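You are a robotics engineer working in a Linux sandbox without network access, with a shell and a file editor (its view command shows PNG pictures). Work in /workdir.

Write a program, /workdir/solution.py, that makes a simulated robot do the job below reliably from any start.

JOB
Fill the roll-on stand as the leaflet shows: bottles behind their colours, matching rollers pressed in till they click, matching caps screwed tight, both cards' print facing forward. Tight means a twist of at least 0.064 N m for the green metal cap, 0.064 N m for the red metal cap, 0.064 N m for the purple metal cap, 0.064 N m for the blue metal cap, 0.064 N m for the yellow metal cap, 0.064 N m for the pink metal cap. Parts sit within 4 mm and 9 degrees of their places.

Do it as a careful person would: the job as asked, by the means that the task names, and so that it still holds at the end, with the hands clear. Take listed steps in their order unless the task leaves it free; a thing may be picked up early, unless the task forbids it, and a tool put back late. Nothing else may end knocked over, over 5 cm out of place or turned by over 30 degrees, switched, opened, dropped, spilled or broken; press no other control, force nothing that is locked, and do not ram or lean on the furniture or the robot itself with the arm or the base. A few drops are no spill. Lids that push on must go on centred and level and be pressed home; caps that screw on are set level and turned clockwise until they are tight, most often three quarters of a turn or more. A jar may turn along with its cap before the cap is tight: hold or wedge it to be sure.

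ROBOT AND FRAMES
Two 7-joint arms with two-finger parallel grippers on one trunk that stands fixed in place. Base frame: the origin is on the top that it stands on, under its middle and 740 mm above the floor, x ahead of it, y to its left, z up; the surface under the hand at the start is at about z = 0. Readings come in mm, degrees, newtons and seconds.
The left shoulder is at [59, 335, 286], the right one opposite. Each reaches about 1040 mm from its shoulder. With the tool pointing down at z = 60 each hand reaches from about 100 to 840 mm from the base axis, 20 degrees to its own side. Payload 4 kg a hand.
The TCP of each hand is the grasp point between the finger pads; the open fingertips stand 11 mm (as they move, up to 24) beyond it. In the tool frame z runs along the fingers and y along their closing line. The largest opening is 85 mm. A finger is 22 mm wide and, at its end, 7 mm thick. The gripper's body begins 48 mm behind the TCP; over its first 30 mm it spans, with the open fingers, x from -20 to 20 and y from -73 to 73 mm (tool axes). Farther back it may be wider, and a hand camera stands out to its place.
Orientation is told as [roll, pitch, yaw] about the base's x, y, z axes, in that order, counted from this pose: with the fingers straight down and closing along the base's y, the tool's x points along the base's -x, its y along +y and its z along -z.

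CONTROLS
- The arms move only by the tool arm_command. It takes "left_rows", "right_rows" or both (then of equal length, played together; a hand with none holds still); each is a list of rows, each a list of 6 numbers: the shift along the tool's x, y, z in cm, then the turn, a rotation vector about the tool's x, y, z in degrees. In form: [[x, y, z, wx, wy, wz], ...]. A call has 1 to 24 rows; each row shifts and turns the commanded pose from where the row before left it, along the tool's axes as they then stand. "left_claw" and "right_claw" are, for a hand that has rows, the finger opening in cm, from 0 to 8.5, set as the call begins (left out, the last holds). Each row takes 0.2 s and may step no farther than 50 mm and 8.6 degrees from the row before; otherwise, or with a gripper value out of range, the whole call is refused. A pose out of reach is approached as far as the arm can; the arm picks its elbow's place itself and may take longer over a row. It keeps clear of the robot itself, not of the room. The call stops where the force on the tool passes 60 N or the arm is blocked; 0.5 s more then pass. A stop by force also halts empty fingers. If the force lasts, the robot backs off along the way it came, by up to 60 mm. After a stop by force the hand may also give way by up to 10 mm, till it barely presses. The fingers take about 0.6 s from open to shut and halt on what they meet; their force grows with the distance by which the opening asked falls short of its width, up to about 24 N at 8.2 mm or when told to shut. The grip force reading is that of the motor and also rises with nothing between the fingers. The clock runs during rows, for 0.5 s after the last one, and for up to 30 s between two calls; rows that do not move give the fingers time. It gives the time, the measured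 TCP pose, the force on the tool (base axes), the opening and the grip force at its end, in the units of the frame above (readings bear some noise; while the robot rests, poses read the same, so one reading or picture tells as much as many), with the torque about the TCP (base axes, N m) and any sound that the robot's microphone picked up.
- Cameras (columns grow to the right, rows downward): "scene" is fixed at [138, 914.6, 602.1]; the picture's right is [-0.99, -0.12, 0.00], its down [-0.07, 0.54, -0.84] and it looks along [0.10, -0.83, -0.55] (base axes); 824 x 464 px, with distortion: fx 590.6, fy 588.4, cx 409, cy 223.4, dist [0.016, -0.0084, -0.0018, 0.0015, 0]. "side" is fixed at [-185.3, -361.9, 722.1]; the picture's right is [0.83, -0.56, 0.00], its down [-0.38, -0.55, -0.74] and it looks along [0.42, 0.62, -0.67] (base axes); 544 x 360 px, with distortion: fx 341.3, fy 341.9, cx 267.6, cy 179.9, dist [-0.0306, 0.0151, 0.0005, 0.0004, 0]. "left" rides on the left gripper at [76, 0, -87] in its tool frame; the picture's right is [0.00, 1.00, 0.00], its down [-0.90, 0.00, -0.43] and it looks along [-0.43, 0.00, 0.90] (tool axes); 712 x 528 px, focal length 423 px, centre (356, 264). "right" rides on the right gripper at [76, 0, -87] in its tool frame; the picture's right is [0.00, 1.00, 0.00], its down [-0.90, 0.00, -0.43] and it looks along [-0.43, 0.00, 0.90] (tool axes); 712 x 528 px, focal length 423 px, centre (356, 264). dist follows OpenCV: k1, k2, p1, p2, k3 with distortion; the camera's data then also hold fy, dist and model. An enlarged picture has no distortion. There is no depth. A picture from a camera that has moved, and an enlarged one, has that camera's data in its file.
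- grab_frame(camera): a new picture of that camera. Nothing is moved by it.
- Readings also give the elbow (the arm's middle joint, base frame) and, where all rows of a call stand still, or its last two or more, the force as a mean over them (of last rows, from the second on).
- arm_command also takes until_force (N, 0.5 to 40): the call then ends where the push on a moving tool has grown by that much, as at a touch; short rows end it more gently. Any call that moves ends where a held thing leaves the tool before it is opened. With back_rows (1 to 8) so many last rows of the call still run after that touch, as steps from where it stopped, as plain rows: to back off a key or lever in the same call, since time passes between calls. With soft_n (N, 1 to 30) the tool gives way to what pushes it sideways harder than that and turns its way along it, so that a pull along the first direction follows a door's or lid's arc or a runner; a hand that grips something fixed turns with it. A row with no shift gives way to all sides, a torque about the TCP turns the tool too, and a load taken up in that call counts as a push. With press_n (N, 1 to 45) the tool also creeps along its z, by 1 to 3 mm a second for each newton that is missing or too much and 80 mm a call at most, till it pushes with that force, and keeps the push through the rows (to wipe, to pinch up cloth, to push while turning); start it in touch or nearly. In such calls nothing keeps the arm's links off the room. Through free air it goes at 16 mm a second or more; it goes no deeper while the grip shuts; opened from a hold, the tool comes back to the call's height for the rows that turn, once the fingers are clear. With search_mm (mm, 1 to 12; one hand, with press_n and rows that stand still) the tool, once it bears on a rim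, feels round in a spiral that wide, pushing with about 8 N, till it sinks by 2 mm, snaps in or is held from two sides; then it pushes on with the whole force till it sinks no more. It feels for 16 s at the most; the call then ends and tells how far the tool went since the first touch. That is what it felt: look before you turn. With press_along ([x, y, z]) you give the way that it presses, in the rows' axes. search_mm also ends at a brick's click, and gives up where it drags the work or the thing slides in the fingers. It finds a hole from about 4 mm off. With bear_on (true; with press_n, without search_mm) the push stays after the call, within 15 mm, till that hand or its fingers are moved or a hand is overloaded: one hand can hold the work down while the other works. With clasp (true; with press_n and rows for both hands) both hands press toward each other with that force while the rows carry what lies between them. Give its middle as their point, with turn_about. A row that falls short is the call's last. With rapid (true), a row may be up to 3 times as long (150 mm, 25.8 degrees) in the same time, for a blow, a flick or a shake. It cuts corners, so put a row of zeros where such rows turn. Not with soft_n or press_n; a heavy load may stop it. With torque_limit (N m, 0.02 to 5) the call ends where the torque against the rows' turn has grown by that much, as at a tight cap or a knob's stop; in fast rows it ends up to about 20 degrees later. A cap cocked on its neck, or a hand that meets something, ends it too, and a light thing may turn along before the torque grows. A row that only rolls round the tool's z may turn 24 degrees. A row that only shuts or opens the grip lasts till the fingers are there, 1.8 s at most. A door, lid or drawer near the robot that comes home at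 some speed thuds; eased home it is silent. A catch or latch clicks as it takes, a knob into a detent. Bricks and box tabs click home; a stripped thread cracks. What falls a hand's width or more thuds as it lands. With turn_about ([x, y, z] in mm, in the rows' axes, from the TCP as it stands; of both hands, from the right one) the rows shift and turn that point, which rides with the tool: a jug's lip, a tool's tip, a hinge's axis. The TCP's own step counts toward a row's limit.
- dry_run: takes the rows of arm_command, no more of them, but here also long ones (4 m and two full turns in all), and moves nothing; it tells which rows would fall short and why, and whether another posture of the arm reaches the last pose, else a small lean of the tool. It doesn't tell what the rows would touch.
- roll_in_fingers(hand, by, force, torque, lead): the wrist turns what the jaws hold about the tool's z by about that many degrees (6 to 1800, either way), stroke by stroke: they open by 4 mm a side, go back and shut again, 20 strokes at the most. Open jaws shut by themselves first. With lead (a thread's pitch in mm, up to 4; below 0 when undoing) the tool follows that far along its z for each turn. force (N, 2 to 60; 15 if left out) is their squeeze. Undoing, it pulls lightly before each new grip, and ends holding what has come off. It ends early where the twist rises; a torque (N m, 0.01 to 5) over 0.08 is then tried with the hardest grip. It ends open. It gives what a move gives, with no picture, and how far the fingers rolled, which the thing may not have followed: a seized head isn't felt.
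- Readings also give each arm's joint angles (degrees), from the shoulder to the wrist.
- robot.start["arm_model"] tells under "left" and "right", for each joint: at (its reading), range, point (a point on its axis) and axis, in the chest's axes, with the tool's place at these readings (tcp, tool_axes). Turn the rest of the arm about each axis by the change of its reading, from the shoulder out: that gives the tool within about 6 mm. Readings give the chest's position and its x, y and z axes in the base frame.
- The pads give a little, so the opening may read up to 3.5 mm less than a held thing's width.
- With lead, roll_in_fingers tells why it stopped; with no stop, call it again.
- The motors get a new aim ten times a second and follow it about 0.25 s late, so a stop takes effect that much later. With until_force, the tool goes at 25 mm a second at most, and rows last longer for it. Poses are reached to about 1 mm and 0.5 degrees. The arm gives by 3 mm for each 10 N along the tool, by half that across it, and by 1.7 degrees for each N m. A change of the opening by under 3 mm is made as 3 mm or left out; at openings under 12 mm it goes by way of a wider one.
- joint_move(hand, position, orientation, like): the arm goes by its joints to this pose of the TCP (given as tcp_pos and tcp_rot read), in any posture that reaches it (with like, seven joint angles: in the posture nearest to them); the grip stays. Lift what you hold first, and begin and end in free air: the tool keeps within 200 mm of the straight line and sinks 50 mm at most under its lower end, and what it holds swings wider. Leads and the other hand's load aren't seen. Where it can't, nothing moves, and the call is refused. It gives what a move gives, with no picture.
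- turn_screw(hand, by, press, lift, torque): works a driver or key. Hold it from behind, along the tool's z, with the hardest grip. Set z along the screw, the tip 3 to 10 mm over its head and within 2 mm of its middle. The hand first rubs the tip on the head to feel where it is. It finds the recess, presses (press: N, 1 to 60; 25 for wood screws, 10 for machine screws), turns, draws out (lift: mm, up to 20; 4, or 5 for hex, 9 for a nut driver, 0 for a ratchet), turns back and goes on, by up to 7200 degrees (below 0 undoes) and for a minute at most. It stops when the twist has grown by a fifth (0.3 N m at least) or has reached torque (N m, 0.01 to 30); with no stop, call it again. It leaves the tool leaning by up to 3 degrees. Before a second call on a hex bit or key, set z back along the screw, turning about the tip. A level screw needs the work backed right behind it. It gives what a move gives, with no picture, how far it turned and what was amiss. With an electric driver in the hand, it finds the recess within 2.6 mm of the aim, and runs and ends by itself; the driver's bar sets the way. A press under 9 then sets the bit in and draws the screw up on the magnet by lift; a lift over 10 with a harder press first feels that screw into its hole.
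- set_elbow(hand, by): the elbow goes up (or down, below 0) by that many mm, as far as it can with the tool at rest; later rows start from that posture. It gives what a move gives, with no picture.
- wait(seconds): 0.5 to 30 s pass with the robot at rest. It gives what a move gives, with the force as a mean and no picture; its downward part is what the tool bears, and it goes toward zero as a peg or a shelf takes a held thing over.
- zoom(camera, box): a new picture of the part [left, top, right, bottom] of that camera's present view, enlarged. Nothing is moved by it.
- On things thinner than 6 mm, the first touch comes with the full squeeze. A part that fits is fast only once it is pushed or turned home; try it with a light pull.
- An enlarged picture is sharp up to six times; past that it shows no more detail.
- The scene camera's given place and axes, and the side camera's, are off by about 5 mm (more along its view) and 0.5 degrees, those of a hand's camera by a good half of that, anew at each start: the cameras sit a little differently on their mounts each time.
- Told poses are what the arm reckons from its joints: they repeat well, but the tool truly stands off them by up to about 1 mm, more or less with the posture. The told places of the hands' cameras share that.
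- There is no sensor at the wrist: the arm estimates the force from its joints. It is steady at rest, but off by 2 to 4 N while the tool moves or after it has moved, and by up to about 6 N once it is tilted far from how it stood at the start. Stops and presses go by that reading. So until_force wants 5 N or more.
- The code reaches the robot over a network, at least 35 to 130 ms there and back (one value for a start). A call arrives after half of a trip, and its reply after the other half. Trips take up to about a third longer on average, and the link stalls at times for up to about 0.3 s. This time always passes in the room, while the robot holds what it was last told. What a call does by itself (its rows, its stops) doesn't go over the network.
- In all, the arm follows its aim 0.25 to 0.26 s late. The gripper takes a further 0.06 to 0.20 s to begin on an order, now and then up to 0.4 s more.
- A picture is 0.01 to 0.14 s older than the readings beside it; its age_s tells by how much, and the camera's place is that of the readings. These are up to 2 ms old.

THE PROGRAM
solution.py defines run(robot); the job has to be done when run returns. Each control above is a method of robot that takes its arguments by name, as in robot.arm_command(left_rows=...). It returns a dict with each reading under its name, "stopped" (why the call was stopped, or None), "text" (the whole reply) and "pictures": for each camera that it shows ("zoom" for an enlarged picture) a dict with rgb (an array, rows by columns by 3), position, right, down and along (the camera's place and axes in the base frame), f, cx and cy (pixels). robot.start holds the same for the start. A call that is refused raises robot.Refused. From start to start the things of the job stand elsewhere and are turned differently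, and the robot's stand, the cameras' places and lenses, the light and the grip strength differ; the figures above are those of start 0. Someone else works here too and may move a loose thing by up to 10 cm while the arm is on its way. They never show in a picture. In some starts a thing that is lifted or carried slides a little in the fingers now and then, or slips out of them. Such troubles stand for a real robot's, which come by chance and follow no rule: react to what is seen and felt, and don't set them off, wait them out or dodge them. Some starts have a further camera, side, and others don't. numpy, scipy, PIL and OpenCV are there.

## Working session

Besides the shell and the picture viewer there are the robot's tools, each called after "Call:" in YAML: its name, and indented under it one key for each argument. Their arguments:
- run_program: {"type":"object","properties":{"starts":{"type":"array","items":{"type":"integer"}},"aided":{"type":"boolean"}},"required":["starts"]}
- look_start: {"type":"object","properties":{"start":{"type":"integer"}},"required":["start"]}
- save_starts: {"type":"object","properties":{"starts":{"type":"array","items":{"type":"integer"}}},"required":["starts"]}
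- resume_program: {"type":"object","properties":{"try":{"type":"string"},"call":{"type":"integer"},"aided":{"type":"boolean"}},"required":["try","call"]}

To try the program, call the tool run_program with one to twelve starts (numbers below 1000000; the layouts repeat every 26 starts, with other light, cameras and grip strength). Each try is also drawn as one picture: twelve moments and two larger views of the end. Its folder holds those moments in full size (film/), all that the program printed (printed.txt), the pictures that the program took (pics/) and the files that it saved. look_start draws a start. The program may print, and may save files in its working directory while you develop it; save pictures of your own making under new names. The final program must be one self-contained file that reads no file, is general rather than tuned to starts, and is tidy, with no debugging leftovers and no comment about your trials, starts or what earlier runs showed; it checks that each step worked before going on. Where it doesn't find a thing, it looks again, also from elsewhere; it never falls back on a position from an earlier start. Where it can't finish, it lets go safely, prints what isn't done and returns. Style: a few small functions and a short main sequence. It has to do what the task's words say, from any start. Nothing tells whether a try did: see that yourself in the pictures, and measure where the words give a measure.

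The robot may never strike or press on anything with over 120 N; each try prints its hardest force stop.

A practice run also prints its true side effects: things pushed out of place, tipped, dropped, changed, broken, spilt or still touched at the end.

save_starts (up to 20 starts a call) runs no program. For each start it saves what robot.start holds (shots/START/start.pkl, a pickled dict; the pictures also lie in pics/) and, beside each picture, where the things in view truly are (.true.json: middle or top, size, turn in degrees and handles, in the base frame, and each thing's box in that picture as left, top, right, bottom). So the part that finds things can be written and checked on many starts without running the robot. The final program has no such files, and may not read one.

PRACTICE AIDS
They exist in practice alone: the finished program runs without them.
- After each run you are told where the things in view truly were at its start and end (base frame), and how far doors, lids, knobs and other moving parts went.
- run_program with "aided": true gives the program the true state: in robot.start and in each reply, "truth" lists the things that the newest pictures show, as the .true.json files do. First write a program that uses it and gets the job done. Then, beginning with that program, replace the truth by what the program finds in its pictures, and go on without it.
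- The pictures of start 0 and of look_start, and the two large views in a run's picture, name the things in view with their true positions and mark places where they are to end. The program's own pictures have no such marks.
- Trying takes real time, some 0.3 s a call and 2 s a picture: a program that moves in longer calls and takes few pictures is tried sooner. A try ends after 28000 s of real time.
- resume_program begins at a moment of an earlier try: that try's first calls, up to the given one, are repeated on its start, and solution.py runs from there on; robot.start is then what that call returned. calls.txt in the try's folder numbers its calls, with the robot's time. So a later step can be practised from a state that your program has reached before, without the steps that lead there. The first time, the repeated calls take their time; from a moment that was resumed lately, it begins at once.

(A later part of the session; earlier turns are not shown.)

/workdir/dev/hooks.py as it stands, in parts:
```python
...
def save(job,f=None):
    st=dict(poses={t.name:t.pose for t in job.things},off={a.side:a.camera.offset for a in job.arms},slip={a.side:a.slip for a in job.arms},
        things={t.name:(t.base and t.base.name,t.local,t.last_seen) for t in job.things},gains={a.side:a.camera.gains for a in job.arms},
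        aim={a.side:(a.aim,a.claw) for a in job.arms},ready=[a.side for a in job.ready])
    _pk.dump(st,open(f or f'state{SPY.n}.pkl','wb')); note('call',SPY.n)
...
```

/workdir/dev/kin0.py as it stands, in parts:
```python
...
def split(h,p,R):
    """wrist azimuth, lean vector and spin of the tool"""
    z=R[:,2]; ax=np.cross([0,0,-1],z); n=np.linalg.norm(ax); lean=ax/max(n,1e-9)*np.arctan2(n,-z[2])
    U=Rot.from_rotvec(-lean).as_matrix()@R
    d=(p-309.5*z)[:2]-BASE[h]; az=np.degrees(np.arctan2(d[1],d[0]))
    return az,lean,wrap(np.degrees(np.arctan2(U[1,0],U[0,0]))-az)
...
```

View /tmp/f144.png

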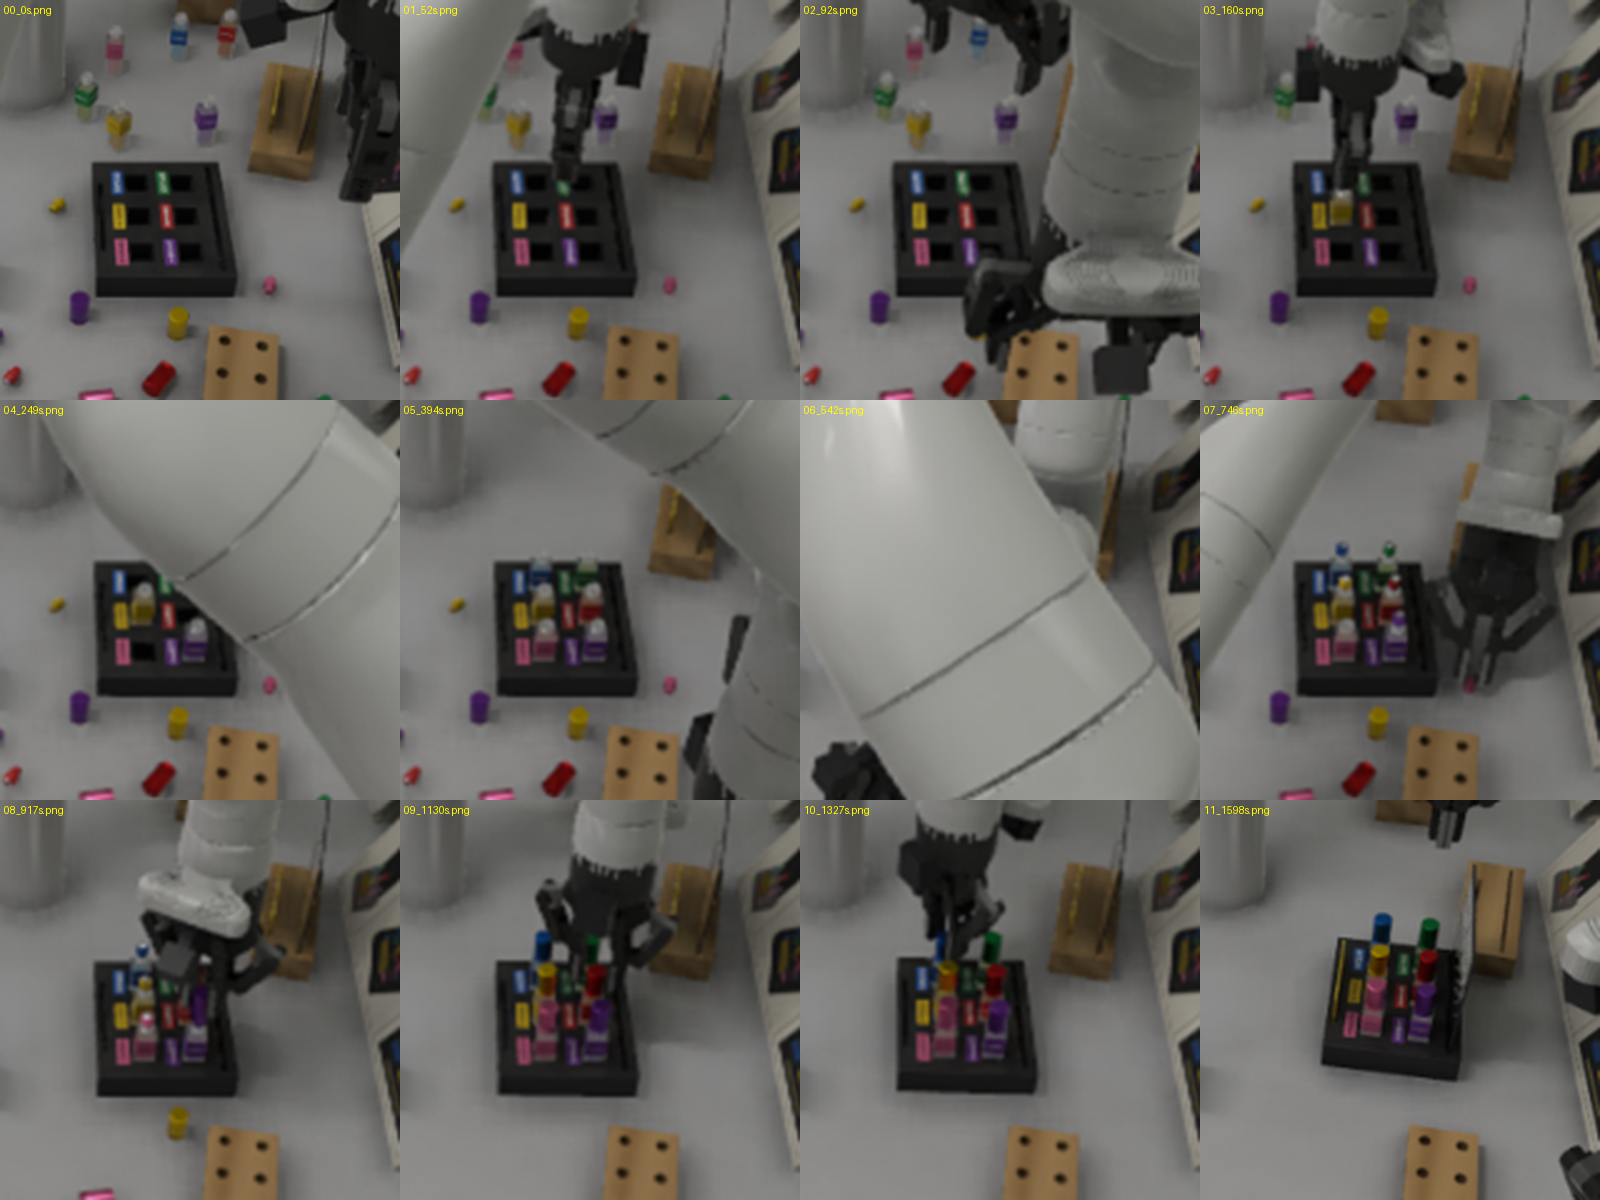

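```bash
cd /workdir; awk '$2>1320' runs/043_start144/calls.txt | awk '{print $1,$2,$4}' | tr '\n' ';' | cut -c1-7000; echo; ls runs/043_start144/pics | grep png | sort -n | tail -60 | tr '\n' ' '
```

```text
1018 1327.0 roll_in_fingers;1019 1328.5 arm_command;1020 1328.7 zoom;1021 1330.3 arm_command;1022 1332.0 arm_command;1023 1333.1 arm_command;1024 1333.2 zoom;1025 1334.6 arm_command;1026 1335.7 arm_command;1027 1335.9 zoom;1028 1336.7 dry_run;1029 1338.2 arm_command;1030 1338.3 zoom;1031 1339.5 arm_command;1032 1340.8 arm_command;1033 1340.9 zoom;1034 1342.3 arm_command;1035 1344.5 arm_command;1036 1345.8 arm_command;1037 1348.1 arm_command;1038 1348.3 zoom;1039 1349.7 arm_command;1040 1352.0 arm_command;1041 1353.3 arm_command;1042 1355.6 arm_command;1043 1355.8 zoom;1044 1357.0 arm_command;1045 1358.3 arm_command;1046 1360.4 arm_command;1047 1361.7 arm_command;1048 1364.0 arm_command;1049 1364.2 zoom;1050 1365.4 arm_command;1051 1366.7 arm_command;1052 1368.8 arm_command;1053 1370.1 arm_command;1054 1372.5 arm_command;1055 1372.6 zoom;1056 1373.8 arm_command;1057 1374.9 arm_command;1058 1376.3 arm_command;1059 1378.5 arm_command;1060 1379.7 arm_command;1061 1382.1 arm_command;1062 1382.2 zoom;1063 1383.7 arm_command;1064 1386.0 arm_command;1065 1387.4 arm_command;1066 1389.8 arm_command;1067 1389.9 zoom;1068 1391.1 arm_command;1069 1403.9 roll_in_fingers;1070 1405.4 arm_command;1071 1405.6 zoom;1072 1406.7 arm_command;1073 1408.0 arm_command;1074 1409.7 arm_command;1075 1410.8 arm_command;1076 1410.9 zoom;1077 1412.3 arm_command;1078 1413.4 arm_command;1079 1413.6 zoom;1080 1414.5 dry_run;1081 1415.9 arm_command;1082 1416.1 zoom;1083 1417.3 arm_command;1084 1418.6 arm_command;1085 1418.7 zoom;1086 1420.1 arm_command;1087 1422.4 arm_command;1088 1423.6 arm_command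;1089 1426.0 arm_command;1090 1426.1 zoom;1091 1427.5 arm_command;1092 1428.7 arm_command;1093 1430.9 arm_command;1094 1432.2 arm_command;1095 1434.5 arm_command;1096 1434.7 zoom;1097 1436.0 arm_command;1098 1438.2 arm_command;1099 1439.4 arm_command;1100 1441.7 arm_command;1101 1441.9 zoom;1102 1443.1 arm_command;1103 1444.5 arm_command;1104 1447.4 arm_command;1105 1449.5 arm_command;1106 1451.8 arm_command;1107 1452.0 zoom;1108 1453.2 arm_command;1109 1454.9 arm_command;1110 1457.1 arm_command;1111 1458.3 arm_command;1112 1460.7 arm_command;1113 1460.8 zoom;1114 1462.4 arm_command;1115 1464.7 arm_command;1116 1466.3 arm_command;1117 1468.7 arm_command;1118 1468.8 zoom;1119 1481.5 roll_in_fingers;1120 1482.9 arm_command;1121 1483.1 zoom;1122 1484.3 arm_command;1123 1485.7 arm_command;1124 1487.4 arm_command;1125 1488.5 arm_command;1126 1488.6 zoom;1127 1490.0 arm_command;1128 1491.1 arm_command;1129 1491.3 zoom;1130 1491.7 dry_run;1131 1494.5 arm_command;1132 1494.7 zoom;1133 1495.6 dry_run;1134 1499.1 arm_command;1135 1499.3 zoom;1136 1501.8 arm_command;1137 1503.2 arm_command;1138 1504.7 arm_command;1139 1505.7 arm_command;1140 1505.9 dry_run;1141 1508.0 arm_command;1142 1508.1 zoom;1143 1511.6 arm_command;1144 1511.8 zoom;1145 1513.2 arm_command;1146 1514.0 arm_command;1147 1514.9 arm_command;1148 1515.8 arm_command;1149 1516.7 arm_command;1150 1517.5 arm_command;1151 1518.4 arm_command;1152 1519.2 arm_command;1153 1520.1 arm_command;1154 1521.2 arm_command;1155 1522.0 arm_command;1156 1523.3 arm_command;1157 1524.3 arm_command;1158 1524.7 dry_run;1159 1528.2 arm_command;1160 1528.3 dry_run;1161 1533.9 arm_command;1162 1539.4 arm_command;1163 1542.8 arm_command;1164 1543.0 zoom;1165 1544.5 dry_run;1166 1549.7 arm_command;1167 1549.8 dry_run;1168 1553.5 arm_command;1169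 1553.7 zoom;1170 1556.2 arm_command;1171 1557.5 arm_command;1172 1559.0 arm_command;1173 1560.1 arm_command;1174 1560.3 dry_run;1175 1564.5 arm_command;1176 1564.7 zoom;1177 1565.2 dry_run;1178 1567.0 arm_command;1179 1567.1 zoom;1180 1567.3 zoom;1181 1567.5 zoom;1182 1567.7 zoom;1183 1568.2 dry_run;1184 1570.1 arm_command;1185 1570.3 zoom;1186 1573.7 arm_command;1187 1573.9 zoom;1188 1575.2 arm_command;1189 1576.2 arm_command;1190 1577.1 arm_command;1191 1577.9 arm_command;1192 1578.8 arm_command;1193 1579.7 arm_command;1194 1580.5 arm_command;1195 1581.4 arm_command;1196 1582.3 arm_command;1197 1583.2 arm_command;1198 1584.6 arm_command;1199 1585.7 arm_command;1200 1587.0 arm_command;1201 1588.9 arm_command;1202 1589.8 arm_command;1203 1590.7 arm_command;1204 1591.5 arm_command;1205 1592.4 arm_command;1206 1593.2 arm_command;1207 1594.3 arm_command;1208 1594.4 dry_run;1209 1595.9 arm_command;1210 1596.1 dry_run;1211 1598.4 arm_command;

977_zoom.png 981_zoom.png 984_zoom.png 987_zoom.png 990_zoom.png 997_zoom.png 1002_zoom.png 1008_zoom.png 1014_zoom.png 1019_zoom.png 1024_zoom.png 1028_zoom.png 1033_zoom.png 1036_zoom.png 1039_zoom.png 1042_zoom.png 1047_zoom.png 1052_zoom.png 1058_zoom.png 1063_zoom.png 1070_zoom.png 1076_zoom.png 1081_zoom.png 1085_zoom.png 1088_zoom.png 1091_zoom.png 1094_zoom.png 1099_zoom.png 1104_zoom.png 1110_zoom.png 1116_zoom.png 1123_zoom.png 1128_zoom.png 1133_zoom.png 1138_zoom.png 1141_zoom.png 1144_zoom.png 1147_zoom.png 1152_zoom.png 1158_zoom.png 1163_zoom.png 1169_zoom.png 1175_zoom.png 1180_zoom.png 1184_zoom.png 1189_zoom.png 1192_zoom.png 1195_zoom.png 1198_zoom.png 1205_zoom.png 1207_zoom.png 1227_zoom.png 1232_zoom.png 1240_zoom.png 1243_zoom.png 1244_zoom.png 1245_zoom.png 1246_zoom.png 1249_zoom.png 1251_zoom.png 
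```

```bash
cd /workdir; grep -n "^def \|^class " solution.py | tail -70; sed -n '/^def run/,$p' solution.py
```

```text
21:def shift(x=0.0, y=0.0, z=0.0):
27:def turn(x=0.0, y=0.0, z=0.0):
34:def place(x, y, z, yaw=0.0, pitch=0.0):
38:def above(pose, height):
42:def nudged(pose, by, turned):
47:def swung(pose, angle):
52:def rotation_vector(pose):
56:def apply(pose, points):
60:def wrap(angle):
64:def bearing(vector):
68:def heading(angle):
72:def cost_of(option):
76:def grid(*axes):
80:def balls(centres, radius):
84:def box(width, depth, low, high):
88:def revolved(*rings):
103:class Kind:
119:def pieces(*sets):
123:def slab(width, depth, heights, radius):
129:def round_grips(radius, bite, middle, leans):
139:def end_grips(radius):
144:def card_grips(bite):
190:class Thing:
222:class Camera:
234:class View:
321:def fit(shape, colours, guess, spread, views, slacks=(8, 3, 1.5)):
340:def refit(thing, pose, views, spread=(4, 4, 0.2, 10), slacks=(8, 3, 1.5)):
349:def right_way_round(thing, pose, view):
360:def find_pattern(marks, views):
379:def find_by_colours(thing, views):
385:def sightings(thing, views, allowed):
419:def hand_boxes(opening):
427:def reach(rise, margin):
434:def links(shoulder, elbow, hand, play=20):
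442:class Arm:
652:def gap(some, others):
657:class Cell:
810:class Scene(Cell):
1042:class Handler(Scene):
1290:class Job(Handler):
1414:def run(robot):
def run(robot):
    job = Job(robot)
    undone = job.fill() if job.survey() else ["the whole job, as the stand or the leaflet wasn't found"]
    job.withdraw()
    for what in undone:
        print("Not done:", what)
```

```bash
cd /workdir; python3 -c "
from PIL import Image, ImageDraw
ids=[1180,1184,1189,1192,1195,1198,1205,1207,1227,1232,1240,1243,1244,1245,1246,1249,1251]
W=Image.new('RGB',(6*300,3*300))
for i,k in enumerate(ids):
    im=Image.open(f'runs/043_start144/pics/{k}_zoom.png').convert('RGB'); im.thumbnail((300,300))
    d=ImageDraw.Draw(im); d.text((4,4),str(k),fill='yellow')
    W.paste(im,((i%6)*300,(i//6)*300))
W.save('/tmp/f144.png')
"; sed -n 1290,1413p solution.py
```

```text
class Job(Handler):
    """The steps of the job."""

    def over(self, part, height, yaw, tilt):
        return shift(*self.seat(part)[:2, 3], height) @ place(0, 0, 0, yaw, tilt) @ DOWN

    def swings(self, part, height, opening, tilts, spans):
        """Ways to work over a seated part: an arm, its tilt and a clear run of falling yaws."""
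        solids, found = self.solids(*self.stack(part)), []
        for arm, tilt in product(self.ready, tilts):
            yaws = bearing(arm.shoulder - self.seat(part)[:3, 3]) + np.arange(135, -136, -15)
            costs = [self.cost_at(arm, self.over(part, height, yaw, tilt), opening, solids) for yaw in yaws]
            ways = []
            for count in spans:
                for i in range(len(yaws) - count + 1):
                    way = arm.effort(arm.posture(), arm.posture(self.over(part, height, yaws[i + count // 2], tilt)))
                    ways.append((max(costs[i:i + count]) + way / 3 - 3 * count + abs(tilt), arm, tilt, yaws[i:i + count]))
            found += sorted(ways, key=cost_of)[:15:5]
        return [way[1:] for way in sorted(found, key=cost_of) if way[0] < np.inf]

    def stand_under(self, arm):
        """Whether the stand is where the hand has come to; if not, it is looked for."""
        found = self.check_stand(arm)
        if not found:
            self.look_for(self.stand)
        return found

    def press(self, roller):
        """Presses a roller with the shut fingertips till it clicks, or is felt to be home under ever more force."""
        force = 21
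        for arm, tilt, (yaw,) in self.swings(roller, 88, 0, (0, 15, -15, -28), (1,))[:10]:
            if self.travel(arm, self.over(roller, 115, yaw, tilt), 0, [self.over(roller, 80, yaw, tilt)]):
                if not self.stand_under(arm):
                    return False
                hand = self.over(roller, 96, yaw, tilt)
                arm.move([hand])
                arm.play([hand], rest=9, press_n=force, press_along=(-UP @ hand[:3, :3]).round(3).tolist())
                clicked, height = "snap" in arm.text, arm.pose[2, 3]
                arm.play([above(hand, 30)])
                arm.aim = arm.pose
                force += 5 if abs(height - 87.6) < 1.2 else 0
                if clicked or force > 31:
                    roller.put(above(roller.pose, -2), self.stand)
                    return True
        return False

    def arc(self, cap, first, last, tilt, step, push=0.0):
        """The hand's poses round a cap from one yaw to another, at the height to which the cap has come."""
        height = 83 - PITCH * min(cap.turned, THREAD) / 360 - push
        return [self.over(cap, height, yaw, tilt) for yaw in np.linspace(first, last, 2 + int(abs(last - first) / step))]

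    def wind_back(self, arm, cap, yaw, tilt):
        """Turns the open fingers round a cap to where a stroke begins."""
        now = yaw + wrap(bearing(-arm.aim[:3, 0]) - yaw + 90) - 90
        if not arm.move(self.arc(cap, now, yaw, tilt, 20)):
            return False
        arm.raise_elbow(60)
        self.check_stand(arm)
        arm.settle(self.arc(cap, yaw, yaw, tilt, 20)[0])
        return True

    def strokes(self, arm, cap, yaws, tilt, angle, push):
        """Turns a cap clockwise by an angle, stroke by stroke, pushing it down by so many mm."""
        count = int(np.ceil(angle / (yaws[0] - yaws[-1])))
        for _ in range(count):
            if not self.wind_back(arm, cap, yaws[0], tilt):
                return False
            arm.grip(0)
            last = yaws[0] - angle / count
            if not arm.holds() or not arm.play(self.arc(cap, yaws[0], last, tilt, 20 if push < 2 else 5, push)):
                return False
            cap.turned += angle / count
            arm.play(self.arc(cap, last, last, tilt, 20)[:1], ROUND_CAP, rest=1)
        return True

    def snug(self, arm, cap, yaws, tilt, count):
        """Turns a cap on in short strokes, under a push that holds the stand, till the fingers slip or the stand turns."""
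        before = self.stand.pose
        for _ in range(count):
            if not self.strokes(arm, cap, yaws, tilt, 17, 7):
                return False
            if self.check_stand(arm) and norm(rotation_vector(inv(before) @ self.stand.pose)) > 4:
                break
        return True

    def tighten(self, arm, cap, yaws, tilt):
        """Runs a cap down its thread and feels the twist rise at its seat. A tilted wrist can't, and turns on farther."""
        arm.width = CAP.width
        return (self.strokes(arm, cap, yaws, tilt, THREAD - 30 - cap.turned, 0.7)
                and (tilt or any(self.wind_back(arm, cap, yaws[0], 0) and arm.roll(55, TWIST) for _ in range(8)))
                and self.snug(arm, cap, yaws, tilt, 4 if tilt else 1))

    def screw(self, cap):
        """Screws a cap tight."""
        for arm, tilt, yaws in self.swings(cap, 80, ROUND_CAP + 2, (0, -18, -27), (10, 7, 5))[:8]:
            stroke = [self.over(cap, 80, yaw, tilt) for yaw in yaws]
            if self.travel(arm, above(stroke[0], 35), ROUND_CAP, stroke):
                if not self.stand_under(arm):
                    return False
                arm.move([self.over(cap, 115, yaws[0], tilt)])
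                tight = self.tighten(arm, cap, yaws, tilt)
                self.let_go(arm)
                cap.put(above(self.seat(cap), -PITCH * min(cap.turned, THREAD) / 360), self.stand)
                return tight and self.in_seat(arm, cap)
        return False

    def fill(self):
        """Goes through the steps in the leaflet's order; gives what isn't done."""
        undone, held_up = [], set()
        self.bottles.sort(key=lambda bottle: norm(bottle.last_seen - self.stand.last_seen))
        for step, things, done in ((self.deliver, self.bottles, "set in"), (self.deliver, self.rollers, "set on"),
                                   (self.press, self.rollers, "pressed in"), (self.deliver, self.caps, "set on"),
                                   (self.screw, self.caps, "screwed tight"), (self.deliver, self.cards, "set in")):
            blocked = [thing for thing in things if thing in self.parts and thing.colours in held_up]
            left = [thing for thing in things if thing not in blocked]
            for _ in range(3):
                left = [thing for thing in left if self.stand.pose is None or not step(thing)]
                if left:
                    self.withdraw()
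            held_up |= {thing.colours for thing in left}
            undone += [f"the {thing.name} isn't {done}" for thing in blocked + left]
        return undone
```

View /tmp/f144.png

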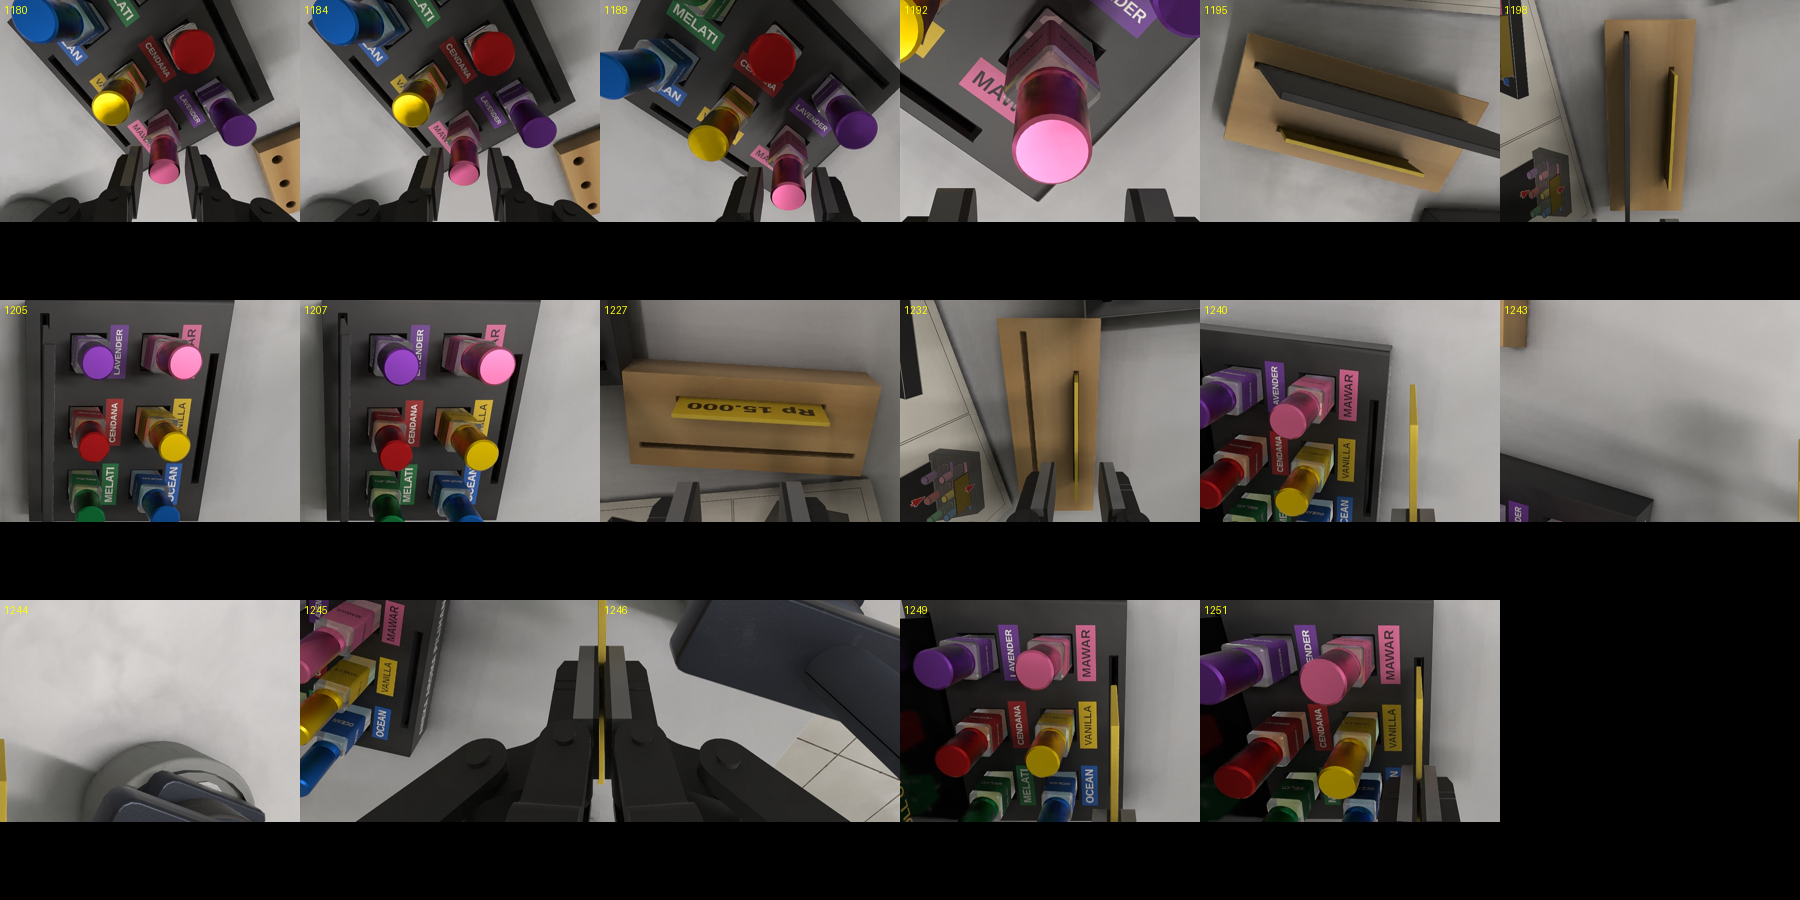

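```bash
cd /workdir; python3 -c "
from PIL import Image, ImageDraw
import glob
ds=sorted(glob.glob('runs/043_start*'))
W=Image.new('RGB',(4*480,3*400))
for i,d in enumerate(ds):
    f=sorted(glob.glob(d+'/pics/*_zoom.png'),key=lambda p:int(p.split('/')[-1].split('_')[0]))[-1]
    im=Image.open(f).convert('RGB'); im.thumbnail((480,400))
    ImageDraw.Draw(im).text((4,4),d[-3:],fill='yellow')
    W.paste(im,((i%4)*480,(i//4)*400))
W.save('/tmp/last043.png')
W=Image.new('RGB',(3*640,4*400))
for i,d in enumerate(ds):
    im=Image.open(glob.glob(d+'/film/11_*.png')[0]).convert('RGB')
    ImageDraw.Draw(im).text((4,4),d[-3:],fill='yellow')
    W.paste(im,((i%3)*640,(i//3)*400))
W.save('/tmp/end043.png')
"
```

```text
(no output)
```

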